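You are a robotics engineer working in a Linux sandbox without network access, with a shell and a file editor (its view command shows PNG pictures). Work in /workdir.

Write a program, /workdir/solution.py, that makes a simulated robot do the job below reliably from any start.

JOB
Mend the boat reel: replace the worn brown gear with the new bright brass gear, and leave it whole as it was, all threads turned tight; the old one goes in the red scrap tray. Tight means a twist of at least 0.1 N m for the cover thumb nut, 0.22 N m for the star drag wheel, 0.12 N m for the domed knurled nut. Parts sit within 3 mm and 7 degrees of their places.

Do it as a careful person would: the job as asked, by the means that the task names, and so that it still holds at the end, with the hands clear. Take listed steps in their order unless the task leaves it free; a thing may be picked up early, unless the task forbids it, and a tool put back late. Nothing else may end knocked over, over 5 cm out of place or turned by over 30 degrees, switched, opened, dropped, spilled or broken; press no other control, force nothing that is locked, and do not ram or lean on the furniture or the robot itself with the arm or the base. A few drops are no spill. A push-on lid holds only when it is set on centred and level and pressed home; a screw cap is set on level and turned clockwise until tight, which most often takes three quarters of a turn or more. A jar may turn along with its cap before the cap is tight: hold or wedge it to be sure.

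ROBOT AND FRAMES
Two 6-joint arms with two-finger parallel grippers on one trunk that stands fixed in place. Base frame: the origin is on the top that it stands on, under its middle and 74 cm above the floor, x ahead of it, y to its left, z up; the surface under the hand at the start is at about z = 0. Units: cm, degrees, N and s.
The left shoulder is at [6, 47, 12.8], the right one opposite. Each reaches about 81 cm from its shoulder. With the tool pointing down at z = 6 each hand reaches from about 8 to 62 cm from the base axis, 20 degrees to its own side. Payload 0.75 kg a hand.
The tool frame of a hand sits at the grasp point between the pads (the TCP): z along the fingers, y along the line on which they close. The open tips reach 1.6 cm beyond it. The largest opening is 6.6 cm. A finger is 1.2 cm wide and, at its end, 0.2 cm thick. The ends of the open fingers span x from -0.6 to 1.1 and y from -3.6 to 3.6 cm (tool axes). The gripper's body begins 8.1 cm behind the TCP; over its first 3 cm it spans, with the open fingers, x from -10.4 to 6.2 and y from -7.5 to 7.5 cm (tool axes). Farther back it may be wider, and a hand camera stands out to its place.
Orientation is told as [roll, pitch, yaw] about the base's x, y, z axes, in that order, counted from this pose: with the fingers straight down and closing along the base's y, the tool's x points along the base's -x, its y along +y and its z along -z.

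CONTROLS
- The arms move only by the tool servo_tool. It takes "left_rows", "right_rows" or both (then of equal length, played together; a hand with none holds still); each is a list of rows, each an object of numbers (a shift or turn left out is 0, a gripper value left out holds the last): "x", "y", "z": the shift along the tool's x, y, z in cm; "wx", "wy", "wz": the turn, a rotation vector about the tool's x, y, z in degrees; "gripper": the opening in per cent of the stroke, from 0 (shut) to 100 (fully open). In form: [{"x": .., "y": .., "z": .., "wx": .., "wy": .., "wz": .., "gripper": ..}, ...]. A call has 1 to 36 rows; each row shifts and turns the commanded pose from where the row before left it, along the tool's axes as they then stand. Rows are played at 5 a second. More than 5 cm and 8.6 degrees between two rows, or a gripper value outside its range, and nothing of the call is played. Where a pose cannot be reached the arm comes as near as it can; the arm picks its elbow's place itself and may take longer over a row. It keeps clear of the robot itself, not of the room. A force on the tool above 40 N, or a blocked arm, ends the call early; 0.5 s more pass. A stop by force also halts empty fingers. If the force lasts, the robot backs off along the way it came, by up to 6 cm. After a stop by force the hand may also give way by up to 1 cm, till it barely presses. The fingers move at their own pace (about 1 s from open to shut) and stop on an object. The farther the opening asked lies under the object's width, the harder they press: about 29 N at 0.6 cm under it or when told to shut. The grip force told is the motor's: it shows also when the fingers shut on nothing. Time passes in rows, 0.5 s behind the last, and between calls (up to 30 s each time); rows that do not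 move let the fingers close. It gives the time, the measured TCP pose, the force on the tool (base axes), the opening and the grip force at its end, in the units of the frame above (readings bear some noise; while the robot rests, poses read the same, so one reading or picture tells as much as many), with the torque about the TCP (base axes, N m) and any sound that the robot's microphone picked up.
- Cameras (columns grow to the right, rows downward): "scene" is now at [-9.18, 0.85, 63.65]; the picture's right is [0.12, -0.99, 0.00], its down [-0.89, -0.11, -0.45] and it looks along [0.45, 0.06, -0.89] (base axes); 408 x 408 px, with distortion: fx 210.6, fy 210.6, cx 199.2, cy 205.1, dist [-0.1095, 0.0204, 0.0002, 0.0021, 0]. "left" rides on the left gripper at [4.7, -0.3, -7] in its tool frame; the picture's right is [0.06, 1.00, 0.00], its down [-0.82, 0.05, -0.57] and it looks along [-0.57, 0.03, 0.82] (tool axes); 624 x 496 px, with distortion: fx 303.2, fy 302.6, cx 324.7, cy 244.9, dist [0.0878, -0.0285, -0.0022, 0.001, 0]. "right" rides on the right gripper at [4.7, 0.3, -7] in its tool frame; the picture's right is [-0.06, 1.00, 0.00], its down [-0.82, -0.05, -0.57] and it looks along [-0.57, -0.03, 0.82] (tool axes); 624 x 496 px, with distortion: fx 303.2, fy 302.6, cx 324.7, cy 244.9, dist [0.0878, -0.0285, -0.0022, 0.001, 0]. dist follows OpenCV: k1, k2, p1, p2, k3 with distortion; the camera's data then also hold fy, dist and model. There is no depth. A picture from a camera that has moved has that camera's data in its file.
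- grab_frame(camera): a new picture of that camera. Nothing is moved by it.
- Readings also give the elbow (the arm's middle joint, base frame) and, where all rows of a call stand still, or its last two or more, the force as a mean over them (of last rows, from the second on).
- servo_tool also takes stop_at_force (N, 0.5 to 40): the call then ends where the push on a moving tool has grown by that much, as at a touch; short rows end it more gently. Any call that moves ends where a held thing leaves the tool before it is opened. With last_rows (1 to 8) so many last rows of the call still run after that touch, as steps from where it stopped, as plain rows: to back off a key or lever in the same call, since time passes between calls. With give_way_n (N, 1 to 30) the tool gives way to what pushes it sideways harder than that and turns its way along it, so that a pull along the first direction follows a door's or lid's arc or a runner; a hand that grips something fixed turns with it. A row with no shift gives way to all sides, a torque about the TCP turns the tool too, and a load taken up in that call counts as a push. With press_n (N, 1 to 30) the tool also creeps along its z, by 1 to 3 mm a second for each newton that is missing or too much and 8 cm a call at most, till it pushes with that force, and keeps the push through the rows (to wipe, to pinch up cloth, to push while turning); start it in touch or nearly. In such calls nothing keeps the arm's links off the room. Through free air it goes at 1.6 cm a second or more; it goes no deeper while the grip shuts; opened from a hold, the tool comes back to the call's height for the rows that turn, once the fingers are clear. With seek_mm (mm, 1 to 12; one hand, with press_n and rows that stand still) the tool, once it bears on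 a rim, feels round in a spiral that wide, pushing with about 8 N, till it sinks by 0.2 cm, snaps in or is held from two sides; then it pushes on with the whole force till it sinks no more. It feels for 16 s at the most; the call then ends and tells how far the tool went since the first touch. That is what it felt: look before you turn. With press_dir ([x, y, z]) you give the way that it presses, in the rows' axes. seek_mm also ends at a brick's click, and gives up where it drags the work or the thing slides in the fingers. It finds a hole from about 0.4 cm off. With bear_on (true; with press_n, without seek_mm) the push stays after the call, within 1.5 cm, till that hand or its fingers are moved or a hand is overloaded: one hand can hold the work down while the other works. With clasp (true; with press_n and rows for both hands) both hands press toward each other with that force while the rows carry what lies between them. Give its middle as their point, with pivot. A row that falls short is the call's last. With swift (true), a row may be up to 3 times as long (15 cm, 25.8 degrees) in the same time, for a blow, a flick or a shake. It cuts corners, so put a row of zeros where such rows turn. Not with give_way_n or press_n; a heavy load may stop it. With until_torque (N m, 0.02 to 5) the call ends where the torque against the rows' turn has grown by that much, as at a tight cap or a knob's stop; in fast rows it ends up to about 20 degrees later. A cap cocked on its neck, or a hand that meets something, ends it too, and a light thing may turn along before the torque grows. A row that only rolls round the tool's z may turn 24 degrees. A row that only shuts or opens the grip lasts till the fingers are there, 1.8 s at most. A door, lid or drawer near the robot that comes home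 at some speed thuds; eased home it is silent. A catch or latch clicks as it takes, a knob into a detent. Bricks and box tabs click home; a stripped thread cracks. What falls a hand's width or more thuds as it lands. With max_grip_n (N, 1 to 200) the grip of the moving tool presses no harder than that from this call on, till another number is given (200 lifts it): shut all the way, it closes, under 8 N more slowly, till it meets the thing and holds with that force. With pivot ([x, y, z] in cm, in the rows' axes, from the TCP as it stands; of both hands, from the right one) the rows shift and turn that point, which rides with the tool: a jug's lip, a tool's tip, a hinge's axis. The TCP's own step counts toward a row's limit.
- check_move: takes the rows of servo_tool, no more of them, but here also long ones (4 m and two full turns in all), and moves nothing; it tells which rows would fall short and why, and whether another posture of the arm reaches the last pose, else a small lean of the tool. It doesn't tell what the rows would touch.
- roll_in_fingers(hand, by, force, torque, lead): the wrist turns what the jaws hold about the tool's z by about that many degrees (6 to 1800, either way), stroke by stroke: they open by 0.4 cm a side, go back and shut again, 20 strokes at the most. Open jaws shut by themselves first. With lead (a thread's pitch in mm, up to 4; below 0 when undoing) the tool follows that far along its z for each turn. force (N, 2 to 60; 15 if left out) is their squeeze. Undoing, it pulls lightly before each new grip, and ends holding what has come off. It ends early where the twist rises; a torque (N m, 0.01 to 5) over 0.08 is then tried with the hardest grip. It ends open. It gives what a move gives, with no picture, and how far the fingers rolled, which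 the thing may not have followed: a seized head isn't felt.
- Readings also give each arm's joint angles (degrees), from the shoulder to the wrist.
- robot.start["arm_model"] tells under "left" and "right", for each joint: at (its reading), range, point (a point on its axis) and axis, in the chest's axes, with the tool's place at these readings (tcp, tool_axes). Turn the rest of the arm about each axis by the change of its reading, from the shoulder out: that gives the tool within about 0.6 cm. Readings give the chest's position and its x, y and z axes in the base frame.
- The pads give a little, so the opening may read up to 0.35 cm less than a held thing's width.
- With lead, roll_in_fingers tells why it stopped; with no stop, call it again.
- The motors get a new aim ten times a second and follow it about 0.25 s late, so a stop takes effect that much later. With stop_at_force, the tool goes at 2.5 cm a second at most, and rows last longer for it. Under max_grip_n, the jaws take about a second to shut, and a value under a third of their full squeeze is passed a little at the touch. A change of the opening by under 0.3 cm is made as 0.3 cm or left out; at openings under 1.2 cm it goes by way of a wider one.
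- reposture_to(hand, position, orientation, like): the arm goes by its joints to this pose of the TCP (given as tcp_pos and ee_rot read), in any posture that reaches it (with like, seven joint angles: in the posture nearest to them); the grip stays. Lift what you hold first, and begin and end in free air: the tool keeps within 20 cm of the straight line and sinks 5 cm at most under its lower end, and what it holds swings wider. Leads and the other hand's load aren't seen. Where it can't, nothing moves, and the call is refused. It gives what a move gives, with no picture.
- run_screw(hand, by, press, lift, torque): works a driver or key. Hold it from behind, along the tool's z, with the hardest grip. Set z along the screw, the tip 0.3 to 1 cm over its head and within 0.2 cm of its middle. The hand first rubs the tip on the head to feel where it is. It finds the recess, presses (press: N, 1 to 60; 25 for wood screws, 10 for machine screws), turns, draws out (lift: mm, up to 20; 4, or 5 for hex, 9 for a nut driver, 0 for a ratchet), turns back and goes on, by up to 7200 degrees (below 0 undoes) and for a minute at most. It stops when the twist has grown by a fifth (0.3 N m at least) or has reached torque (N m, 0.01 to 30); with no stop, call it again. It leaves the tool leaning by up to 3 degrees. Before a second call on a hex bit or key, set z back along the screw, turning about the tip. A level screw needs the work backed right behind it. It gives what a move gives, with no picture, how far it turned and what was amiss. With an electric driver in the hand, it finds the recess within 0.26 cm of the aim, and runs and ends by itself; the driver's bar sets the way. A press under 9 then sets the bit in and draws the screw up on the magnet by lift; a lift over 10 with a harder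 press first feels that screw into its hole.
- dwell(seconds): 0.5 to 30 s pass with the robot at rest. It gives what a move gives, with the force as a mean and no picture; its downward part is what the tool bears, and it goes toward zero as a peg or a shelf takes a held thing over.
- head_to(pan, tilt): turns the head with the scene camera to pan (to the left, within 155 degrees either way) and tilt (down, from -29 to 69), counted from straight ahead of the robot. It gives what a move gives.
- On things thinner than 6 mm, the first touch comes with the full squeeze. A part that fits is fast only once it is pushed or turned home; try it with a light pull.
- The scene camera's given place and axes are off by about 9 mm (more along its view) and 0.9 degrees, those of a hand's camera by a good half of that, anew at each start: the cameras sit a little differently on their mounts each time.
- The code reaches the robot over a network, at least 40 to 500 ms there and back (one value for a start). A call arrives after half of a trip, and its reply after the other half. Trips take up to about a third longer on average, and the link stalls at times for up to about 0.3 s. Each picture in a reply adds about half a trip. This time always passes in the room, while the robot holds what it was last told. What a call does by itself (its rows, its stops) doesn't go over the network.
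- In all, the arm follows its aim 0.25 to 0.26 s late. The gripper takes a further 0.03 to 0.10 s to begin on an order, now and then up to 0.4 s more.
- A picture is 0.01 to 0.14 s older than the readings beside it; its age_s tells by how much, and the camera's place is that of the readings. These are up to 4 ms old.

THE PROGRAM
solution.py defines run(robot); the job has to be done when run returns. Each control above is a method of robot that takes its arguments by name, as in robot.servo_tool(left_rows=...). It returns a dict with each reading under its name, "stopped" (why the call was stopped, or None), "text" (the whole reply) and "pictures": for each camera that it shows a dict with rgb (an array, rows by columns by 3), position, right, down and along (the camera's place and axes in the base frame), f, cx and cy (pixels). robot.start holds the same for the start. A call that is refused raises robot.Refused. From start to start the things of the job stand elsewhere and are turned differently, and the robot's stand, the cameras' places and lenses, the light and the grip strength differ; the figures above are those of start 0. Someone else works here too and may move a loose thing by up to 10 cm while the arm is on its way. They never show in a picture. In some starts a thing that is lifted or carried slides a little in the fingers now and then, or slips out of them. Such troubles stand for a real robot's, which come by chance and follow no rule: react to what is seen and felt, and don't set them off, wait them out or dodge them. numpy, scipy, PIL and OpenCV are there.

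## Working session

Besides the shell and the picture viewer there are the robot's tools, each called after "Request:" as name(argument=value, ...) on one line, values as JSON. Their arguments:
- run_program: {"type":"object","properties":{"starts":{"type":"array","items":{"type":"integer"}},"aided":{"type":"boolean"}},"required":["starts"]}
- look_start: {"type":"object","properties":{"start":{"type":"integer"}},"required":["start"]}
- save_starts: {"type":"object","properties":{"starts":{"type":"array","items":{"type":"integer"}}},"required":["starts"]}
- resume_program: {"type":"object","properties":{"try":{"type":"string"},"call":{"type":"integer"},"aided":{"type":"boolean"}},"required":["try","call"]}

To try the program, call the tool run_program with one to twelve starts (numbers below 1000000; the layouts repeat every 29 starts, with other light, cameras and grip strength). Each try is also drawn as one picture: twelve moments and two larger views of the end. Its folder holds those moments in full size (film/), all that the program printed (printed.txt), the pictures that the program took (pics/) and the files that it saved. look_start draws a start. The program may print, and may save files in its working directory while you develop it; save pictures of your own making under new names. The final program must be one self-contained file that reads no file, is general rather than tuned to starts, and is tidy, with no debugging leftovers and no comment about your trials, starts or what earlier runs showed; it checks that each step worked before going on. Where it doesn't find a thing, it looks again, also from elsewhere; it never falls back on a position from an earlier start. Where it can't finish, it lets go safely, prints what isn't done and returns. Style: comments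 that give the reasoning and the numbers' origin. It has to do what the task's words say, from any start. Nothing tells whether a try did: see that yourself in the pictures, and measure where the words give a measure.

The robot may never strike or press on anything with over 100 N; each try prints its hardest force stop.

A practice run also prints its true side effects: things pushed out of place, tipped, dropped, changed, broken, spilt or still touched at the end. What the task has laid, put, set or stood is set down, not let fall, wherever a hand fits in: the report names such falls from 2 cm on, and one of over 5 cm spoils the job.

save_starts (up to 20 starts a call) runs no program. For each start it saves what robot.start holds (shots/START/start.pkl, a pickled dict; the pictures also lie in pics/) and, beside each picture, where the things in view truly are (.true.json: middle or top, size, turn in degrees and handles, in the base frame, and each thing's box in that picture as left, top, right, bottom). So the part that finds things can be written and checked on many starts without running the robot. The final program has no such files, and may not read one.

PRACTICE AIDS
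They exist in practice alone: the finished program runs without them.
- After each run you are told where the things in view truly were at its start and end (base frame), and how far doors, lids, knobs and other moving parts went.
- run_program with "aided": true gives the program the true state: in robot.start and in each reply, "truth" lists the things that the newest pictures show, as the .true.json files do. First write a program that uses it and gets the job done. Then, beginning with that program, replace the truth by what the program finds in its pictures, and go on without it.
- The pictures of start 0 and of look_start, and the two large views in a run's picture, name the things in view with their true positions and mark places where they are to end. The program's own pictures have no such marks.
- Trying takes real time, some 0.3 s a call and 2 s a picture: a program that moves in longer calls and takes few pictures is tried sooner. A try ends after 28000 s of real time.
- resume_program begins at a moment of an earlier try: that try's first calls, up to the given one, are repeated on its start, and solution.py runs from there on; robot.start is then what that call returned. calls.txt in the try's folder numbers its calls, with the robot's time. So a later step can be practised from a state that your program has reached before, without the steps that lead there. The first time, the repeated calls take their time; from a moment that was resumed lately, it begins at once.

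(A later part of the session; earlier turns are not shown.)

Request:
run_program(starts=[2005,2006,2007,2008,2009,2010], aided=true)

```text
start 2005: the program ran to its end; ended at 847 s after 464 calls; force stops 0; side effects: none; picture: runs/078_start2005/film.png
truly, at the start (base frame, cm): bright brass gear middle [24.8, -22.5, 1.5], turned 122.0 degrees; gear case cover middle [27.0, -4.0, 9.9], turned -90.0 degrees; white spacer sleeve middle [27.0, -5.3, 11.5], turned -90.0 degrees; twin knob handle middle [27.0, -5.3, 15.6], turned -90.0 degrees; cover thumb nut middle [29.1, -1.2, 11.3], turned -90.0 degrees; cover thumb nut middle [24.9, -1.2, 11.3], turned -90.0 degrees; star drag wheel middle [27.0, -5.5, 13.2], turned -90.0 degrees; domed knurled nut middle [27.0, -5.3, 15.3], turned -90.0 degrees; red scrap tray top [26.3, 13.0, 0.4], turned -90.0 degrees; red scrap tray middle [26.3, 13.0, 1.1], turned -90.0 degrees; yellow parts board middle [32.4, -31.2, 0.9], turned -116.0 degrees; surf reel spool middle [35.8, 33.8, 3.0], turned -90.0 degrees; clutch hood middle [25.3, 33.5, 1.7], turned -90.0 degrees; leaflet middle [62.8, -1.8, 13.3], turned -92.0 degrees; roller clutch middle [24.8, 41.2, 1.6], turned -90.0 degrees; white parts board middle [32.2, 40.0, 0.8], turned -90.0 degrees
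truly, at the end (base frame, cm): bright brass gear middle [24.8, -22.5, 1.5], turned 122.0 degrees; gear case cover middle [27.0, -4.0, 9.9], turned -90.0 degrees; white spacer sleeve middle [9.2, -12.4, 1.2], turned -67.0 degrees; twin knob handle middle [13.1, -7.9, 1.7], turned -71.0 degrees; cover thumb nut middle [29.1, -1.2, 11.3], turned -102.0 degrees; cover thumb nut middle [24.9, -1.2, 11.3], turned -101.0 degrees; star drag wheel middle [12.7, -18.5, 0.5], turned 86.0 degrees; domed knurled nut middle [19.1, -20.6, 0.8], turned -57.0 degrees; worn brown gear middle [27.0, -5.3, 9.6], turned -90.0 degrees; red scrap tray top [26.3, 13.0, 0.4], turned -90.0 degrees; red scrap tray middle [26.3, 13.0, 1.1], turned -90.0 degrees; surf reel spool middle [35.8, 33.8, 3.0], turned -90.0 degrees; surf reel rotor middle [35.6, 45.5, 3.7], turned -90.0 degrees; roller clutch middle [24.8, 41.2, 1.6], turned -90.0 degrees; clutch hood middle [25.3, 33.5, 1.7], turned -90.0 degrees; pinion bearing middle [24.8, 47.8, 1.6], turned -90.0 degrees
star drag wheel -59.0/0.08 -77.0/0.08* -100.0/0.34* -101.0/0.34*
far thumb nut -66.0/0.08 -100.0/0.08* -101.0/0.18 -102.0/0.18* -102.0/0.15* -102.0/None
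near thumb nut -62.0/0.08 -100.0/0.08* -100.0/0.18* -100.0/0.18* -101.0/None

start 2006: the program ran to its end; ended at 771 s after 462 calls; force stops 0; side effects: none; picture: runs/078_start2006/film.png
truly, at the start (base frame, cm): bright brass gear middle [16.5, 11.0, 0.8], turned 171.0 degrees; gear case cover middle [27.0, 1.0, 9.9], turned -90.0 degrees; twin knob handle middle [27.0, -0.3, 15.6], turned -90.0 degrees; cover thumb nut middle [29.1, 3.8, 11.3], turned -90.0 degrees; cover thumb nut middle [24.9, 3.8, 11.3], turned -90.0 degrees; star drag wheel middle [27.0, -0.5, 13.2], turned -90.0 degrees; domed knurled nut middle [27.0, -0.3, 15.3], turned -90.0 degrees; red scrap tray top [26.3, 18.0, 0.4], turned -90.0 degrees; red scrap tray middle [26.3, 18.0, 1.1], turned -90.0 degrees; surf reel spool middle [35.8, 38.8, 3.0], turned -90.0 degrees; clutch hood middle [25.3, 38.5, 1.7], turned -90.0 degrees; roller clutch middle [24.8, 46.2, 1.6], turned -90.0 degrees; white parts board middle [32.2, 45.0, 0.8], turned -90.0 degrees; yellow parts board middle [31.2, -21.0, 0.9], turned -90.0 degrees; surf reel rotor middle [35.6, 50.5, 3.7], turned -90.0 degrees; pinion bearing middle [24.8, 52.8, 1.6], turned -90.0 degrees
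truly, at the end (base frame, cm): bright brass gear middle [16.5, 11.0, 0.8], turned 171.0 degrees; gear case cover middle [27.0, 1.0, 9.9], turned -90.0 degrees; white spacer sleeve middle [8.8, 15.9, 1.2], turned -108.0 degrees; twin knob handle middle [13.4, -6.1, 1.7], turned -98.0 degrees; cover thumb nut middle [29.1, 3.8, 11.3], turned -95.0 degrees; cover thumb nut middle [24.9, 3.8, 11.3], turned -97.0 degrees; star drag wheel middle [15.7, 17.4, 0.5], turned 82.0 degrees; domed knurled nut middle [10.3, 10.3, 0.8], turned -72.0 degrees; worn brown gear middle [27.0, -0.3, 9.6], turned -90.0 degrees; red scrap tray top [26.3, 18.0, 0.4], turned -90.0 degrees; red scrap tray middle [26.3, 18.0, 1.1], turned -90.0 degrees; yellow parts board middle [31.2, -21.0, 0.9], turned -90.0 degrees; leaflet middle [56.3, -3.9, 13.3], turned -84.0 degrees; clutch hood middle [25.3, 38.5, 1.7], turned -90.0 degrees; surf reel spool middle [35.8, 38.8, 3.0], turned -90.0 degrees; white parts board middle [32.2, 45.0, 0.8], turned -90.0 degrees
star drag wheel -44.0/0.08 -74.0/0.08* -99.0/0.34* -101.0/0.34*
far thumb nut -58.0/0.08 -91.0/0.08* -92.0/0.18* -93.0/0.18* -95.0/None
near thumb nut -58.0/0.08 -96.0/0.08* -97.0/0.18* -97.0/0.18* -97.0/None

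start 2007: the program ran to its end; ended at 682 s after 452 calls; force stops 0; side effects: none; picture: runs/078_start2007/film.png
truly, at the start (base frame, cm): bright brass gear middle [23.6, -15.7, 1.6], turned -163.0 degrees; gear case cover middle [22.0, 1.0, 9.9], turned -90.0 degrees; twin knob handle middle [22.0, -0.3, 15.6], turned -90.0 degrees; cover thumb nut middle [24.1, 3.8, 11.3], turned -90.0 degrees; cover thumb nut middle [19.9, 3.8, 11.3], turned -90.0 degrees; star drag wheel middle [22.0, -0.5, 13.2], turned -90.0 degrees; domed knurled nut middle [22.0, -0.3, 15.3], turned -90.0 degrees; red scrap tray top [21.3, 18.0, 0.4], turned -90.0 degrees; yellow parts board middle [27.2, -22.4, 0.9], turned -109.0 degrees; red scrap tray middle [21.3, 18.0, 1.1], turned -90.0 degrees; surf reel spool middle [30.8, 38.8, 3.0], turned -90.0 degrees; leaflet middle [54.6, 3.8, 13.3], turned -86.0 degrees; clutch hood middle [20.3, 38.5, 1.7], turned -90.0 degrees; white parts board middle [27.2, 45.0, 0.8], turned -90.0 degrees
truly, at the end (base frame, cm): bright brass gear middle [23.6, -15.7, 1.6], turned -163.0 degrees; gear case cover middle [22.0, 1.0, 9.9], turned -90.0 degrees; white spacer sleeve middle [13.5, 26.6, 1.2], turned -87.0 degrees; twin knob handle middle [2.6, 15.3, 1.7], turned -96.0 degrees; cover thumb nut middle [24.1, 3.8, 11.3], turned -101.0 degrees; cover thumb nut middle [19.9, 3.8, 11.3], turned -104.0 degrees; star drag wheel middle [10.2, 19.6, 0.5], turned 88.0 degrees; domed knurled nut middle [11.7, 13.5, 0.8], turned -62.0 degrees; red scrap tray top [21.3, 18.0, 0.4], turned -90.0 degrees; red scrap tray middle [21.3, 18.0, 1.1], turned -90.0 degrees; yellow parts board middle [27.2, -22.4, 0.9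], turned -109.0 degrees; leaflet middle [54.6, 3.8, 13.3], turned -86.0 degrees; clutch hood middle [20.3, 38.5, 1.7], turned -90.0 degrees; surf reel spool middle [30.8, 38.8, 3.0], turned -90.0 degrees; white parts board middle [27.2, 45.0, 0.8], turned -90.0 degrees; roller clutch middle [19.8, 46.2, 1.6], turned -90.0 degrees
star drag wheel -48.0/0.08 -76.0/0.08* -99.0/0.34* -101.0/0.34*
far thumb nut -60.0/0.08 -100.0/0.08* -100.0/0.18* -100.0/0.18* -101.0/None
near thumb nut -63.0/0.08 -104.0/0.08* -104.0/0.18* -104.0/0.18* -104.0/None

start 2008: the program ran to its end; ended at 720 s after 479 calls; force stops 0; side effects: none; picture: runs/078_start2008/film.png
truly, at the start (base frame, cm): bright brass gear middle [13.7, -17.4, 1.2], turned -92.0 degrees; gear case cover middle [22.0, 1.0, 9.9], turned -90.0 degrees; twin knob handle middle [22.0, -0.3, 15.6], turned -90.0 degrees; cover thumb nut middle [24.1, 3.8, 11.3], turned -90.0 degrees; cover thumb nut middle [19.9, 3.8, 11.3], turned -90.0 degrees; star drag wheel middle [22.0, -0.5, 13.2], turned -90.0 degrees; domed knurled nut middle [22.0, -0.3, 15.3], turned -90.0 degrees; red scrap tray top [21.3, 18.0, 0.4], turned -90.0 degrees; red scrap tray middle [21.3, 18.0, 1.1], turned -90.0 degrees; leaflet middle [49.7, -3.6, 13.3], turned -96.0 degrees; yellow parts board middle [25.1, -19.9, 0.9], turned -94.0 degrees; surf reel spool middle [30.8, 38.8, 3.0], turned -90.0 degrees; clutch hood middle [20.3, 38.5, 1.7], turned -90.0 degrees
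truly, at the end (base frame, cm): bright brass gear middle [13.7, -17.4, 1.2], turned -92.0 degrees; gear case cover middle [22.0, 1.0, 9.9], turned -90.0 degrees; white spacer sleeve middle [13.7, 26.3, 1.2], turned -86.0 degrees; twin knob handle middle [2.5, 14.7, 1.7], turned -65.0 degrees; cover thumb nut middle [19.9, 3.8, 11.3], turned -102.0 degrees; star drag wheel middle [10.7, 19.5, 0.5], turned 75.0 degrees; domed knurled nut middle [11.7, 13.2, 0.8], turned -77.0 degrees; worn brown gear middle [22.0, -0.3, 9.6], turned -90.0 degrees; red scrap tray top [21.3, 18.0, 0.4], turned -90.0 degrees; red scrap tray middle [21.3, 18.0, 1.1], turned -90.0 degrees; yellow parts board middle [25.1, -19.9, 0.9], turned -94.0 degrees; leaflet middle [49.7, -3.6, 13.3], turned -96.0 degrees; clutch hood middle [20.3, 38.5, 1.7], turned -90.0 degrees; surf reel spool middle [30.8, 38.8, 3.0], turned -90.0 degrees; white parts board middle [27.2, 45.0, 0.8], turned -90.0 degrees; roller clutch middle [19.8, 46.2, 1.6], turned -90.0 degrees
star drag wheel -49.0/0.08 -76.0/0.08* -99.0/0.34* -101.0/0.34*
far thumb nut -60.0/0.08 -103.0/0.08* -104.0/0.18 -104.0/0.18* -104.0/0.15* -105.0/None
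near thumb nut -61.0/0.08 -101.0/0.08* -101.0/0.18* -102.0/0.18* -102.0/None

start 2009: the program ran to its end; ended at 733 s after 472 calls; force stops 1, the hardest at 40 N; side effects: none; picture: runs/078_start2009/film.png
truly, at the start (base frame, cm): bright brass gear middle [29.8, -16.0, 1.6], turned -53.0 degrees; gear case cover middle [22.0, 1.0, 9.9], turned -90.0 degrees; twin knob handle middle [22.0, -0.3, 15.6], turned -90.0 degrees; cover thumb nut middle [24.1, 3.8, 11.3], turned -90.0 degrees; cover thumb nut middle [19.9, 3.8, 11.3], turned -90.0 degrees; star drag wheel middle [22.0, -0.5, 13.2], turned -90.0 degrees; domed knurled nut middle [22.0, -0.3, 15.3], turned -90.0 degrees; red scrap tray top [21.3, 18.0, 0.4], turned -90.0 degrees; red scrap tray middle [21.3, 18.0, 1.1], turned -90.0 degrees; leaflet middle [52.9, -6.9, 13.3], turned -100.0 degrees; yellow parts board middle [23.1, -26.0, 0.9], turned -110.0 degrees; surf reel spool middle [30.8, 38.8, 3.0], turned -90.0 degrees; clutch hood middle [20.3, 38.5, 1.7], turned -90.0 degrees
truly, at the end (base frame, cm): bright brass gear middle [29.8, -16.0, 1.6], turned -53.0 degrees; gear case cover middle [22.0, 1.0, 9.9], turned -90.0 degrees; white spacer sleeve middle [13.8, 27.0, 1.2], turned -83.0 degrees; twin knob handle middle [2.6, 15.5, 1.7], turned -111.0 degrees; cover thumb nut middle [24.1, 3.8, 11.3], turned -101.0 degrees; cover thumb nut middle [19.9, 3.8, 11.3], turned -94.0 degrees; star drag wheel middle [11.2, 20.1, 0.5], turned 74.0 degrees; domed knurled nut middle [11.7, 13.5, 0.8], turned -84.0 degrees; worn brown gear middle [22.0, -0.3, 9.6], turned -90.0 degrees; red scrap tray top [21.3, 18.0, 0.4], turned -90.0 degrees; red scrap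 tray middle [21.3, 18.0, 1.1], turned -90.0 degrees; yellow parts board middle [23.1, -26.0, 0.9], turned -110.0 degrees; leaflet middle [52.9, -6.9, 13.3], turned -100.0 degrees; clutch hood middle [20.3, 38.5, 1.7], turned -90.0 degrees; surf reel spool middle [30.8, 38.8, 3.0], turned -90.0 degrees; white parts board middle [27.2, 45.0, 0.8], turned -90.0 degrees
star drag wheel -51.0/0.08 -76.0/0.08* -99.0/0.34* -101.0/0.34*
far thumb nut -65.0/0.08 -96.0/0.08* -97.0/0.18 -99.0/0.18 -99.0/0.15* -99.0/0.15* -101.0/None
near thumb nut -67.0/0.08 -92.0/0.08* -92.0/0.18* -94.0/0.18* -94.0/None

start 2010: the program ran to its end; ended at 678 s after 441 calls; force stops 0; side effects: none; picture: runs/078_start2010/film.png
truly, at the start (base frame, cm): bright brass gear middle [15.8, -15.5, 1.6], turned 122.0 degrees; gear case cover middle [27.0, 6.0, 9.9], turned -90.0 degrees; twin knob handle middle [27.0, 4.7, 15.6], turned -90.0 degrees; cover thumb nut middle [29.1, 8.8, 11.3], turned -90.0 degrees; cover thumb nut middle [24.9, 8.8, 11.3], turned -90.0 degrees; star drag wheel middle [27.0, 4.5, 13.2], turned -90.0 degrees; domed knurled nut middle [27.0, 4.7, 15.3], turned -90.0 degrees; red scrap tray top [26.3, 23.0, 0.4], turned -90.0 degrees; red scrap tray middle [26.3, 23.0, 1.1], turned -90.0 degrees; surf reel spool middle [35.8, 43.8, 3.0], turned -90.0 degrees; clutch hood middle [25.3, 43.5, 1.7], turned -90.0 degrees; yellow parts board middle [20.4, -20.1, 0.9], turned -64.0 degrees; roller clutch middle [24.8, 51.2, 1.6], turned -90.0 degrees; white parts board middle [32.2, 50.0, 0.8], turned -90.0 degrees
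truly, at the end (base frame, cm): bright brass gear middle [15.8, -15.5, 1.6], turned 122.0 degrees; gear case cover middle [27.0, 6.0, 9.9], turned -90.0 degrees; white spacer sleeve middle [17.2, 25.5, 1.2], turned -88.0 degrees; twin knob handle middle [13.9, 15.0, 1.7], turned -106.0 degrees; cover thumb nut middle [29.1, 8.8, 11.3], turned -103.0 degrees; cover thumb nut middle [24.9, 8.8, 11.3], turned -105.0 degrees; star drag wheel middle [7.8, 14.7, 0.5], turned -175.0 degrees; domed knurled nut middle [15.0, -4.5, 0.8], turned -111.0 degrees; red scrap tray top [26.3, 23.0, 0.4], turned -90.0 degrees; red scrap tray middle [26.3, 23.0, 1.1], turned -90.0 degrees; yellow parts board middle [20.4, -20.1, 0.9], turned -64.0 degrees; leaflet middle [53.1, -11.8, 13.3], turned -109.0 degrees; clutch hood middle [25.3, 43.5, 1.7], turned -90.0 degrees; surf reel spool middle [35.8, 43.8, 3.0], turned -90.0 degrees; white parts board middle [32.2, 50.0, 0.8], turned -90.0 degrees; roller clutch middle [24.8, 51.2, 1.6], turned -90.0 degrees
star drag wheel -38.0/0.08 -77.0/0.08* -99.0/0.34* -100.0/0.34*
far thumb nut -53.0/0.08 -94.0/0.08* -98.0/0.18* -99.0/0.18* -103.0/None
near thumb nut -55.0/0.08 -105.0/0.08* -105.0/0.18* -105.0/0.18* -105.0/None
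```

```bash
cd /workdir && ls && ls runs | tail -5 && cp -r src backup/src_078 && wc -l src/*.py && cat final.sh mk.sh
```

```text
__pycache__
backup
dev
final.sh
m.png
m2.png
mk.sh
pics
runs
shots
solution.py
src
start0
summ.py
078_start2006
078_start2007
078_start2008
078_start2009
078_start2010
  112 src/a_geom.py
  293 src/b_arm.py
  381 src/c_vision.py
  118 src/d_models.py
   61 src/e_eye.py
  171 src/f_bench.py
  746 src/g_job.py
   14 src/h_run.py
 1896 total
#!/bin/bash
cd /workdir; python3 - <<'PY'
import glob,re
s='\n\n\n'.join(''.join(l for l in open(f) if not l.rstrip().endswith('#D')).strip('\n') for f in sorted(glob.glob('src/[a-h]_*.py')))+'\n'
open('solution.py','w').write(s)
PY
python3 -m py_compile solution.py; grep -n "log(\|truth\|view\.name\|peek" solution.py | grep -v np.log; wc -l solution.py
#!/bin/bash
cd /workdir; cat src/[a-g]_*.py dev/hooks.py "$@" > solution.py; python3 -m py_compile solution.py
```

```bash
cd /workdir && cat src/g_job.py
```

```text
# ----------------------------------------------------------------------------
# The job
# ----------------------------------------------------------------------------

SWEEP = 160.0       # a stroke takes the wrist from this angle to its opposite
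PITCH_LIMIT = 45    # pitched farther, the hand's bracket would meet the bench
HANDLE_LEAD = 17    # the domed nut binds on the handle up to so many degrees before its seat
SHIFTS = 0.12 * np.array([(1, 0), (-1, 0), (0, 1), (0, -1)])    # about the play of a part on its pin
# Distance from the shaft, height and wrist angle: unlike enough to tell the joints' offsets apart.
VIEWPOINTS = [(16, 20.5, 0), (7, 23, 50), (0, 21, -60), (12, 20, -25), (0, 21, -15), (3, 21, 100)]
# Rail, camera, bracket and wrist, as the other hand's camera shows them. Each is drawn out
# backward, so that it also covers the hand's way in.
HAND_SOLIDS = [Solid("black", back, front, box(*sides), edges="") for back, front, sides in (
    (-17, -7, (-2.8, 2.5, -7.5, 7.5)), (-16, -7, (0, 6.2, -1.2, 1.2)),
    (-21, -10, (-10.8, 0, -2.8, 2.8)), (-31, -10, (-4, 4, -4, 4)))]


def crowding(hand_pose, opening, things):
    """How much the parts of the hand lack of 2 cm of room; things are balls: x, y, z, radius."""
    at = apply(inv(hand_pose), things[:, :3])
    return sum(max(2 - (solid.gaps(at) - things[:, 3]).min(), 0) ** 3 for solid in finger_solids(opening) + HAND_SOLIDS)


def strain(wrist):
    return (wrist / SWEEP) ** 2 + 15 * (abs(wrist) > SWEEP)


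def pitched(grip, degrees):
    """Swung about the line through the pads, which hold a part 1.2 cm beyond the TCP."""
    return backed(grip @ pose((0, 0, 1.2), rot([0, np.radians(degrees), 0])), 1.2)


def clear_of(ground, grip):
    """Raised until the corners of the fingertips are off the ground."""
    return raised(grip, max(0, ground - apply(grip, [(-0.6, 0, 1.6), (1.0, 0, 1.5)])[:, 2].min()))


class Job:
    def __init__(self, robot):
        self.robot = robot
        self.hands = [Hand(robot, "left"), Hand(robot, "right")]
        self.hand = None
        self.parts = reel_parts()
        *self.stack, self.worn, self.new = self.parts
        self.dome, self.handle = self.stack[:2]
        self.new.is_at("lost", None)
        self.reel = self.overview = self.tray = None
        self.scene_error = pose()
        self.forget_attempts()

    def forget_attempts(self):
        """Until a part is picked up, these keep where it was sighted and what was tried in vain."""
        self.leads, self.leads_taken, self.failed_grips, self.failed_hands = [], [], [], []

    # ---- getting one's bearings

    def reel_solids(self, without=None):
        return FRAME + [solid for part in self.parts if part.where == "reel" and part is not without
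                        for solid in placed(part.solids, part.pose)]

    def stand_aside(self, hand):
        """Out of the other arm's way and the scene camera's view, and above the leaflets."""
        goal = hand_down((28, 40 * hand.sign, 32))
        if spacing(hand.pose[:3, 3], goal[:3, 3]) > 3:
            hand.travel(goal)

    def survey(self, pan=0, tilt=65):
        for hand in self.hands:
            self.stand_aside(hand)
        self.robot.head_to(pan=pan, tilt=tilt)
        view = View(self.robot.grab_frame(camera="scene")["pictures"]["scene"])
        view.place = self.scene_error @ view.place
        self.overview = Overview(view)
        return self.overview

    def surveys(self):
        for pan, tilt in ((0, 65), (20, 55), (-20, 55)):
            yield self.survey(pan, tilt)

    def find_reel(self):
        for overview in self.surveys():
            self.reel = overview.reel(self.reel_solids())
            if self.reel is not None:
                break
        else:
            raise Trouble("the reel is not to be seen")
        self.hands.sort(key=lambda hand: spacing(hand.shoulder, self.reel[:3, 3]) - 2.5 * hand.sign)
        self.use(self.hands[0])
        self.scene_error = self.hand.reel @ inv(self.reel)
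        self.reel = self.hand.reel
        overview.view.place = self.scene_error @ overview.view.place
        self.overview = Overview(overview.view)

    def use(self, hand):
        for other in self.hands:
            if other is not hand:
                self.stand_aside(other)
        self.hand = hand
        if hand.reel is None:
            self.calibrate(hand)

    def calibrate(self, hand):
        """The readings are degrees off, so each arm first studies its fingers and the reel."""
        reel = self.reel
        inward = unit((hand.shoulder - reel[:3, 3]) * [1, 1, 0])

        def go(back, height, wrist):
            hand.move(hand.down_at(reel[:3, 3] + back * inward + [0, 0, height], wrist * hand.sign))

        for wrist in (0, -90, 90):
            go(22, 24, wrist)
            quality = hand.calibrate_camera()
            log('cam', hand.side, quality, d6(hand.mount))  #D
            if quality > 0.7:
                break
        for viewpoint in VIEWPOINTS:
            go(*viewpoint)
            view = hand.look()
            m, solids = inv(view.place) @ reel, self.reel_solids()
            start = slide(view, m, solids, view.screens, 60)[0]
            fit = Fit(view, start, solids, view.screens, m, np.array([2, 2, 2, 4, 4, 4]))
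            if fit.quality > 0.55:
                hand.sightings.append((hand.joints, fit.m, fit.firmness))
                reel = hand.calibrate_joints(reel)
            log('calib', view.name, round(fit.quality, 2), d6(inv(m @ pose([0,0,14])) @ fit.m @ pose([0,0,14])), np.degrees(hand.offsets), d6(reel)[[0,1,5]])  #D
            if len(hand.sightings) == 5:
                break
        if len(hand.sightings) < 3:
            raise Trouble(f"the {hand.side} camera does not make out the reel")
        if hand is not self.hands[0]:       # the second arm takes over the first one's frame
            hand.frame, reel = self.reel @ inv(reel), self.reel
        hand.reel = reel

    # ---- close looks

    def look(self):
        """A picture from the hand at work; it also tells how a held part lies in the fingers."""
        hand = self.hand
        view = hand.look()
        for part in self.parts:
            if part.where == "hand":
                if not hand.holds(part):
                    raise Trouble(f"the {part.name} has slipped")
                m, doubt = inv(hand.mount) @ part.pose, np.array([0.25, 0.25, 0.2, 3, 3, 3])
                fit = Fit(view, m, part.solids, view.screens, m, doubt)
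                if fit.quality < 0.65:
                    starts = [slide(view, pose((0, 0, depth)) @ m, part.solids, view.screens, 30)[0]
                              for depth in (0, 0.3, 0.6)]
                    slid = [Fit(view, start, part.solids, view.screens, start, 2 * doubt) for start in starts]
                    fit = max([fit] + slid, key=lambda f: f.quality + 0.08 * (f is fit))
                log('inhand', view.name, part.name, round(fit.quality, 2), d6(inv(m) @ fit.m))  #D
                if fit.quality > 0.3:
                    part.pose = hand.mount @ fit.m
                view.screens += placed(part.solids, fit.m)
        return view

    def see_reel(self):
        """Renew the reel's pose: what is left of the arm's errors changes with its posture."""
        view, solids = self.look(), self.reel_solids()
        m = inv(view.place) @ self.hand.reel
        start = slide(view, m, solids, view.screens, 8)[0]
        fit = Fit(view, start, solids, view.screens, m, np.array([0.2, 0.2, 0.2, 0.5, 0.5, 0.5]))
        log('reel', view.name, round(fit.quality, 2), d6(inv(m @ pose([0,0,14])) @ fit.m @ pose([0,0,14])))  #D
        if fit.quality > 0.55:
            self.hand.reel = view.place @ fit.m
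        return view

    def see_on_pin(self, part, view):
        """Is the part on its pin? If so, its pose there is renewed."""
        reel = inv(view.place) @ self.hand.reel
        screens = view.screens + placed(self.reel_solids(part), reel)
        turns = np.arange(-part.period / 2, part.period / 2, 6) if 0 < part.period < 360 else [0]
        guesses = [reel @ part.seat @ upright((0, 0, z), yaw) for z in (0, 0.4, 0.8, 1.4) for yaw in turns]
        guesses.sort(key=lambda m: -slide(view, m, part.solids, screens, 2)[1])
        fits = [Fit(view, m, part.solids, screens, m, np.array([0.04, 0.04, 0.4, 3, 3, 10])) for m in guesses[:4]]
        fit = max(fits, key=lambda f: f.quality)
        log('onpin', view.name, part.name, round(fit.quality, 2), d6(inv(reel @ part.seat) @ fit.m), truth(self, part))  #D
        if fit.quality > 0.5:
            part.is_at("reel", inv(reel) @ fit.m)
        return fit.quality > 0.5

    def see_on_bench(self, part, radius):
        """Is the part within that many cm of where it is thought to be? If so, its pose is renewed."""
        view, ledges = self.look(), placed(self.reel_solids(), self.hand.reel)
        view.screens += placed(ledges, inv(view.place))
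        fit = locate(view, part, radius, ledges)
        found = view.place @ fit.m
        log('onbench', view.name, part.name, round(fit.evidence, 2), apply(found, part.middle), 'lean', round(lean_of(found)), truth(self, part))  #D
        # A clear view gives 0.5 to 0.8. A faint outline will do only just where the part was expected.
        moved = spacing(apply(found, part.middle), apply(part.pose, part.middle)) > 0.6
        if fit.evidence < (0.4 if moved else 0.32 if part.tumbled else 0.2):
            return False
        part.pose = found
        return True

    def search(self, part):
        """Look for a lost part: on its pin, round where it was last, then all over the bench."""
        allowed = (~self.overview.foreign | (spacing(CELLS, self.reel[:3, 3]) < 15)) & (self.room_from_parts() > 0.6)
        allowed &= np.hypot(np.maximum(CELLS[..., 0], 0), CELLS[..., 1]) > 6     # under the head's post
        allowed &= self.overview.bare.mean(1).cumsum()[:, None] > 0.5       # the bench's rear edge
        allowed &= np.any([spacing(CELLS, hand.shoulder) < REACH + 2 for hand in self.hands], 0)
        tiles = CELLS[::6, ::6].reshape(-1, 3) + [0, 0, 0.4]
        for solid in placed(self.reel_solids(), self.reel):
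            tops = np.c_[tiles[:, :2], np.full(len(tiles), solid.corners[:, 2].max())]
            tiles = np.where((solid.gaps(tops) < 0.05)[:, None], np.maximum(tiles, tops), tiles)

        def views():
            if part.pose is not None:
                last = part.pose[:3, 3]
                above = off_post(np.r_[last[:2], TRAVEL])
                for goal in filter(self.hand.can_go, [self.hand.down_at(above, wrist) for wrist in (0, 120, -120)]):
                    self.hand.grip(STROKE)
                    self.hand.travel(goal)
                    view = self.look()
                    if spacing(last, self.reel[:3, 3]) < 8 and self.see_on_pin(part, view):
                        return
                    yield view
            for overview in self.surveys():
                yield overview.view
            for hand in self.hands:
                self.use(hand)
                for x in (4, 18, 32):
                    hand.travel(hand_down((x, 20 * hand.sign, 26)))
                    yield self.look()

        def middle(lead):
            return apply(lead[1], part.middle)

        def promise(lead):      # a place that came to nothing before is less likely
            return lead[0] - 0.12 * sum(spacing(middle(lead), taken) < 2 for taken in self.leads_taken)

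        for view in views():
            view.screens += placed(self.reel_solids(), inv(view.place) @ self.reel)
            for score, m in sightings_of(part, view, tiles, allowed):
                far = 0 if part.pose is None else max(spacing(m[:3, 3], part.pose[:3, 3]) - 10, 0)
                self.leads.append((score - 0.005 * far, m))
            self.leads.sort(key=promise)
            log('search', part.name, getattr(view, 'name', 'scene'), [(round(float(s), 2), m[:3, 3], round(lean_of(m))) for s, m in self.leads[-1:]], truth(self, part))  #D
            if self.leads and promise(self.leads[-1]) > 0.62:
                break
        if part.where == "lost" and self.leads:
            part.is_at("bench", self.leads[-1][1])
            self.leads_taken.append(middle(self.leads[-1]))
            self.leads = [lead for lead in self.leads if spacing(middle(lead), self.leads_taken[-1]) > 2]
        if part.where == "lost":
            raise Trouble(f"the {part.name} is nowhere to be seen")

    # ---- choosing places and grips

    def room_from_parts(self):
        points = [point for p in self.parts if p.where == "bench" for point in apply(p.pose, p.points[::5])]
        return np.min([spacing(CELLS, point) for point in points + [0]], 0)

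    def free_spots(self, part, hands):
        """Bare bench that these hands reach, with room for the part, the fingers and the hand; the best first."""
        room = cv2.distanceTransform(self.overview.bare.astype(np.uint8), cv2.DIST_L2, 5) * CELL
        room = np.minimum(room, self.room_from_parts() - 0.7)
        # The hand's body sweeps 10.4 cm round its axis, 9.7 cm above the fingertips; the leaflet
        # stands behind the reel, and the bench ends behind the post. A pitched hand needs more room.
        shaft, wanted = self.reel[:3, 3], 1.3 if abs(part.skew) < 25 else 6
        tall = np.vstack([apply(self.reel, solid.corners[::4]) for solid in self.reel_solids()])
        margins = [np.full(room.shape, wanted), room - max(part.radius, 2.6), spacing(CELLS, 0) - 13,
                   shaft[0] + 7 - CELLS[..., 0], CELLS[..., 0] + 3]
        margins += [spacing(CELLS, point) - 10.4 for point in tall[tall[:, 2] > 9.7]]
        for hand in hands:
            margins += [spacing(CELLS, hand.shoulder) - 17, (56.5 - spacing(CELLS, hand.shoulder)) * wanted / 1.3]
        merit = np.min(margins, 0) - 0.01 * spacing(CELLS, shaft) - 0.05 * room
        for _ in range(12):
            spot = CELLS.reshape(-1, 3)[merit.argmax()]
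            log('spot', part.name, spot, np.min(margins, 0).ravel()[merit.argmax()])  #D
            yield spot
            merit[spacing(CELLS, spot) < 4] = -np.inf

    def obstacles(self, part, place):
        """What stands round a part at that place, as balls: the head's post, the arms' feet, the
        reel, the other parts, and whatever else covers the bench (a board, the tray, a leaflet)."""
        balls = [(*post_at(z), 3) for z in range(0, 45, 3)] + [(*point, 1.5, 1.5) for point in circle(3.8)]
        balls += [(*hand.shoulder[:2], z, 9) for hand in self.hands for z in (0, 6, 12)]
        points = [apply(self.reel, np.vstack([solid.corners, solid.samples[:, :3]])[::3])
                  for solid in self.reel_solids()]
        points += [apply(p.pose, p.points[::5]) for p in self.parts if p.where == "bench" and p is not part]
        away, covered = spacing(CELLS, place), ~self.overview.bare
        foreign = self.overview.foreign & (spacing(CELLS, self.reel[:3, 3]) > 15) & (away < 28)
< truncated lines 285-440 >
...ise Trouble(f"there is no free place for the {part.name}")

    # ---- at the reel

    def reach_round(self, part, wrist=0.0):
        """Take hold of a part on the reel, after a look at it. If the picture does not show it
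        (a white part in glare), the fingers have the last word."""
        hand = self.hand
        hand.grip(STROKE if part.period else part.opening)
        hand.travel(raised(self.grip_on_reel(part, wrist), 3.5))
        seen = self.see_on_pin(part, self.see_reel())
        goal = self.grip_on_reel(part, hand.wrist_at(hand.pose))
        hand.grip(part.opening)
        hand.move(raised(goal, 2))
        hand.reach_down(part, goal)
        try:
            hand.close_on(part)
        except Trouble:
            if not seen:
                part.is_at("lost", hand.reel @ part.seat)
            raise

    def regrip(self, part, wrist):
        """Let go, swing the wrist back and take hold again. The star's tips have to be met within
        a few degrees, so it is looked at each time."""
        hand = self.hand
        hand.grip(part.opening)
        hand.spin(hand.wrist_at(self.grip_on_reel(part, wrist)) - hand.wrist_at(hand.pose), part.crank)
        if part.period:
            self.see_on_pin(part, self.look())
        hand.settle(self.grip_on_reel(part, hand.wrist_at(hand.pose)), 0.08, 0.15)
        hand.close_on(part)

    def turn(self, part, degrees, step, **options):
        """Turn the part on its thread; tells whether the twist ended it."""
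        hand = self.hand
        before = hand.wrist
        stopped = hand.spin(degrees, part.crank, step, **options)
        turned = hand.wrist - before
        part.undone += turned
        part.pose = part.pose @ upright(yaw=turned)
        part.pose[2, 3] = part.seat[2, 3] + np.clip(PITCH * part.undone / 360, 0, part.thread)
        log('turn', part.name, round(turned), round(part.undone), options, 'Tz', hand.read('wrist_torque')[2], 'w', hand.width, (inv(hand.reel @ part.seat) @ hand.pose)[:3, 3], peek(self, part))  #D
        return bool(stopped and "torque" in stopped)

    def stroke(self, part, sense, **options):
        """One full swing of the wrist. The nearest grip on the star may lie half a period farther out."""
        self.regrip(part, -sense * (SWEEP - part.period / 2))
        return self.turn(part, sense * SWEEP - self.hand.wrist, 23, **options)

    def handle_angle(self):
        """How far the handle is seen to be turned from its place."""
        self.hand.grip(STROKE)
        self.hand.travel(raised(self.grip_on_reel(self.handle, self.hand.wrist), 4))
        self.see_on_pin(self.handle, self.see_reel())
        return yaw_of(self.handle.pose)

    def crank(self, degrees):
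        """Turn the handle on the shaft; a domed nut that binds on it goes along.

        Opened by 4 cm, the fingers fit between the nut and the knobs. They meet the bar from both
        sides 57 degrees beyond their usual grip, and are lowered 15 degrees short of that."""
        hand, handle, sense = self.hand, self.handle, np.sign(degrees)
        grip = self.grip_on_reel(handle, -60 * sense) @ pose((-0.3, 0, 0))      # the very tips are off centre
        goal = hand.reel @ upright(yaw=42 * sense) @ inv(hand.reel) @ grip
        hand.grip(4)
        hand.travel(raised(goal, 3.5))
        hand.move(raised(goal, 2))
        hand.reach_down(handle, goal)
        hand.relax()
        met = hand.wrist + wrap(yaw_of(goal) - yaw_of(hand.pose)) + 15 * sense
        for _ in range(3):      # the wrist gives by a few degrees
            if sense * (met + degrees - hand.wrist) > 1.5:
                hand.spin(met + degrees - hand.wrist, 0, 1.5)
                log('crank', round(met + degrees - hand.wrist, 1), hand.read('wrist_torque')[2], hand.read('wrist_force'), apply(inv(hand.pose) @ hand.reel, handle.seat[:3, 3]), peek(self, handle), peek(self, self.dome))  #D
        handle.pose = handle.pose @ upright(yaw=hand.wrist - met)
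        hand.spin(-12 * sense, 0, 3)
        hand.move(raised(hand.pose, 1.5), raised(hand.pose, 4), step=0.7)

    def unscrew(self, part):
        """Near the thread's end every stroke is followed by a pull, for a loose nut must not be let go."""
        self.turn(part, 30, 6)
        for _ in range(14):
            if part.undone > part.turns - 100 and self.lift(part, part.pose[2, 3] + 0.7):
                return
            if self.stroke(part, 1, until_torque=0.12) and part.undone < 120:       # the pads have only slipped
                part.undone = 0.0
                if part is self.dome:
                    self.withdraw(part)
                    self.crank(2 * HANDLE_LEAD)
                    self.handle_angle()
                break
        raise Trouble(f"the {part.name} does not come off its thread")

    def lift(self, part, height, force=16.0):
        """Draw the gripped part up its pin; False if it stays behind."""
        hand = self.hand
        on_reel = part.pose if part.where == "reel" else inv(hand.reel) @ hand.pose @ part.pose
        held = inv(hand.pose) @ hand.reel @ on_reel
        goal = hand_down(hand.pose[:3, 3] + [0, 0, height - on_reel[2, 3]], yaw_of(hand.pose))
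        lifted = hand.creep(goal, 0.5, 0.1, force) and hand.holds(part)
        log('lift', part.name, lifted, hand.width, hand.read('wrist_force'))  #D
        if lifted:
            part.is_at("hand", held)
            part.undone = part.turns
        return lifted

    def take_off(self, part):
        wrist = -SWEEP / 2 if part.thread else 0
        if part is self.dome:       # beside the bar: a fingertip on it would wedge the handle under the nut
            wrist = self.hand.wrist_at(self.grip_on_reel(self.handle, -SWEEP / 4))
        self.reach_round(part, wrist)
        if part.thread:
            self.unscrew(part)
        if not self.lift(part, (STUD_TOP if part.seat[0, 3] else SHAFT_TOP) + 0.5, force=25):
            raise Trouble(f"the {part.name} does not come off")

    def put_on(self, part):
        """Lower the held part onto its pin, as far as its seat or the start of its thread."""
        hand = self.hand
        wrist = SWEEP - 20 if part.thread and not part.period else 0
        yaw = min([HANDLE_LEAD * (part is self.handle)] if part.keyed else np.arange(0, 360, part.period or 5),
                  key=lambda yaw: abs(hand.wrist_at(hand.reel @ part.seat @ upright(yaw=yaw) @ inv(part.pose)) - wrist))
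        rest = part.seat[2, 3] + part.thread

        def over(height, shift=(0, 0)):
            return hand.reel @ upright([*(part.seat[:2, 3] + shift), height], yaw) @ inv(part.pose)

        def reached():
            return inv(hand.reel) @ hand.pose @ part.pose

        def go(height, shift=(0, 0), step=0.3, play=0.0):       # along the pin, even if the hand leans
            return hand.creep(over(height, shift), step, play, axes=hand.reel[:3, :3] @ FINGERS_DOWN)

        def slide_home():       # on the way it may catch on a shoulder of the pin or on the cover's rim
            go(rest - 0.05, step=0.35, play=0.08)
            for aside in 1.5 * SHIFTS:
                if reached()[2, 3] > rest + 0.5:
                    log('caught', part.name, reached()[:3, 3] - part.seat[:3, 3], hand.read('wrist_force'))  #D
                    go(reached()[2, 3] + 0.4, aside, 0.2, play=0.08)
                    go(rest - 0.05, aside, 0.2, play=0.08)

        hand.travel(over(SHAFT_TOP + 1.2), roll=12)
        self.see_reel()
        for shift in ((0, 0), (0, 0), *SHIFTS):
            if abs(reached()[2, 3] - part.pin_top - 1) > 0.6:
                go(part.pin_top + 0.8, step=0.6)
                self.see_reel()
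            if abs(part.skew) > 10:
                raise Trouble(f"the {part.name} has swung round in the fingers")
            go(part.pin_top + 0.35, shift)
            hand.settle(over(part.pin_top + 0.25, shift), 0.05, 0.2)
            log('over', part.name, reached()[:3, 3] - part.seat[:3, 3])  #D
            entered = part.pin_top - 0.6
            if go(max(entered, rest - 0.1), shift, 0.2) and entered > rest:
                slide_home()
            log('lowered', part.name, d6(inv(part.seat) @ reached()), hand.read('wrist_force'), peek(self, part))  #D
            if not hand.holds(part):
                raise Trouble(f"the {part.name} has slipped")
            if reached()[2, 3] < rest + (0.2 if part.thread and not part.period else 0.5):
                hand.relax()
                part.is_at("reel", upright([*part.seat[:2, 3], rest], yaw_of(reached())))
                return
        raise Trouble(f"the {part.name} does not go onto its pin")

    def start_thread(self, part):
        """A nut sits on the very tip of its pin, so it is turned, under a light push, before it
        is let go. A pull tells whether the thread has caught."""
        hand = self.hand
        hand.nudge(raised(hand.pose, -0.2))
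        self.turn(part, -2 * SWEEP + 20, 15, until_torque=0.08)
        if self.lift(part, part.pose[2, 3] + 0.7):
            raise Trouble(f"the thread of the {part.name} has not caught")

    def screw_on(self, part):
        """Run it down in long strokes until it meets its seat, then tighten it slowly.

        The twist is reckoned from the motors and may be 0.05 N m off, so 1.8 times what is asked
        is aimed at (0.12 N m over at most); it has to be felt twice, from a slack start. A weak grip
        slips before that, and has then given all it can: it must still be felt to give a quarter over."""
        hand = self.hand
        for _ in range(12):
            if self.stroke(part, -1, until_torque=0.08) and part.undone < 90:
                break
        self.regrip(part, 60)
        felt = 0
        for share in (1.8, 1.8, 1.5, 1.5, 1.25, 1.25):
            twist = min(share * part.tight, part.tight + 0.12)
            felt += self.turn(part, -36, 2, until_torque=twist) and hand.holds(part)
            if felt == 2:
                if not part.period:     # some of that twist only rubs on the part below
                    self.turn(part, -14, 1)
                part.undone = 0.0
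                return
            hand.grip(hand.width + 0.7)
            hand.close_on(part)
        raise Trouble(f"the {part.name} does not come tight")

    def withdraw(self, part):
        hand = self.hand
        hand.grip(part.opening)
        hand.move(raised(hand.pose, 1.5), raised(self.grip_on_reel(part, hand.wrist), 3.5), step=0.7)

    # ---- the steps; each goes on from wherever its part now is

    def remove(self, part):
        if part.where == "reel":
            self.use(self.hands[0])
            self.take_off(part)
        self.fetch(part, self.hands[:1])
        self.lay_aside(part, self.hands[:1])

    def scrap(self, part):
        if self.tray is None:
            self.tray = next((tray for tray in map(Overview.tray, self.surveys()) if tray is not None), None)
            log('tray', self.tray)  #D
        if self.tray is None:
            raise Trouble("the scrap tray is not to be seen")
        hands = self.hands_for(self.tray, 7)
        if part.where == "reel":
            self.use(next((hand for hand in self.hands_for(self.reel[:3, 3], TRAVEL) if hand in hands), self.hands[0]))
            self.take_off(part)
        self.fetch(part, hands)
        if not self.lay_down(part, self.tray, "red"):
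            self.tray = None
            raise Trouble("the scrap tray is not where it was")

    def mount(self, part):
        if part.where == "reel" and part.thread:
            self.reach_round(part)
        else:
            if part.where == "reel":
                self.take_off(part)
            self.fetch(part, self.hands_for(self.reel[:3, 3], TRAVEL) if part is self.new else self.hands[:1])
            self.put_on(part)
            if part.thread and not part.period:
                self.start_thread(part)
        if part.thread:
            self.screw_on(part)
        self.withdraw(part)
        seen = self.see_on_pin(part, self.see_reel())
        if seen and (part.pose[2, 3] > part.seat[2, 3] + 0.45 or lean_of(part.pose) > 6):
            raise Trouble(f"the {part.name} is not down on its seat")

    def fasten(self, dome):
        """The domed nut binds on the handle before it is as far down as it was, and the pads slip at
        0.3 N m. So the handle was put on short of its place; turned there, it draws the nut home."""
        self.mount(dome)
        angle = self.handle_angle()
        if abs(angle - HANDLE_LEAD) > 6:
            self.crank(2 * HANDLE_LEAD)
            self.reach_round(dome)
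            self.turn(dome, 60, 6)
            self.withdraw(dome)
            self.crank(HANDLE_LEAD - self.handle_angle())
            raise Trouble("the handle was pushed round")
        self.crank(-angle)
        if abs(self.handle_angle()) > 4:
            raise Trouble("the handle is not turned as it was")

    def inspect(self, part):
        """Somebody may have moved the worn gear in the meantime."""
        if part.where == "bench":
            self.use(self.hands_for(part.pose[:3, 3], 7)[0])
            self.look_down_on(part)
        if part.where != "bench" or spacing(apply(part.pose, part.middle), self.tray) > 4.5:
            self.scrap(part)

    def recover(self, part):
        """After a mishap: see whether the part is still held, and get the hand clear."""
        hand = self.hand
        if part.where == "hand" and not hand.holds(part):
            part.is_at("lost", hand.pose @ part.pose)
        part.tumbled |= part.where == "lost"
        if part.where == "bench" and self.leads_taken:
            part.is_at("lost", part.pose)
        if part.where != "hand" and hand.width > 0.5:
            hand.grip(max(hand.width, part.opening))
        hand.move(backed(hand.pose, 1.5), backed(hand.pose, 3), *hand.way_up(backed(hand.pose, 3)), step=1)

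    def do(self, step, part, tries=10):
        self.forget_attempts()
        for left in range(tries)[::-1]:
            try:
                if part.where == "lost":
                    self.search(part)
                return step(part)
            except (Trouble, self.robot.Refused) as trouble:
                log('TROUBLE', trouble)  #D
                self.recover(part)
                if not left:
                    raise

    def plan(self):
        return ([(self.remove, part) for part in self.stack] + [(self.scrap, self.worn)]
                + [(self.mount, part) for part in [self.new, *self.stack[:0:-1]]]
                + [(self.fasten, self.dome), (self.inspect, self.worn)])

    def leave(self):
        """Set down whatever is still held, and get both hands clear."""
        for part in self.parts * 3:
            if part.where == "hand" and self.hand.holds(part):
                with suppress(Trouble, self.robot.Refused):
                    self.lay_aside(part, [self.hand])
        for hand in self.hands * 2:
            with suppress(Trouble, self.robot.Refused):
                self.stand_aside(hand)
```

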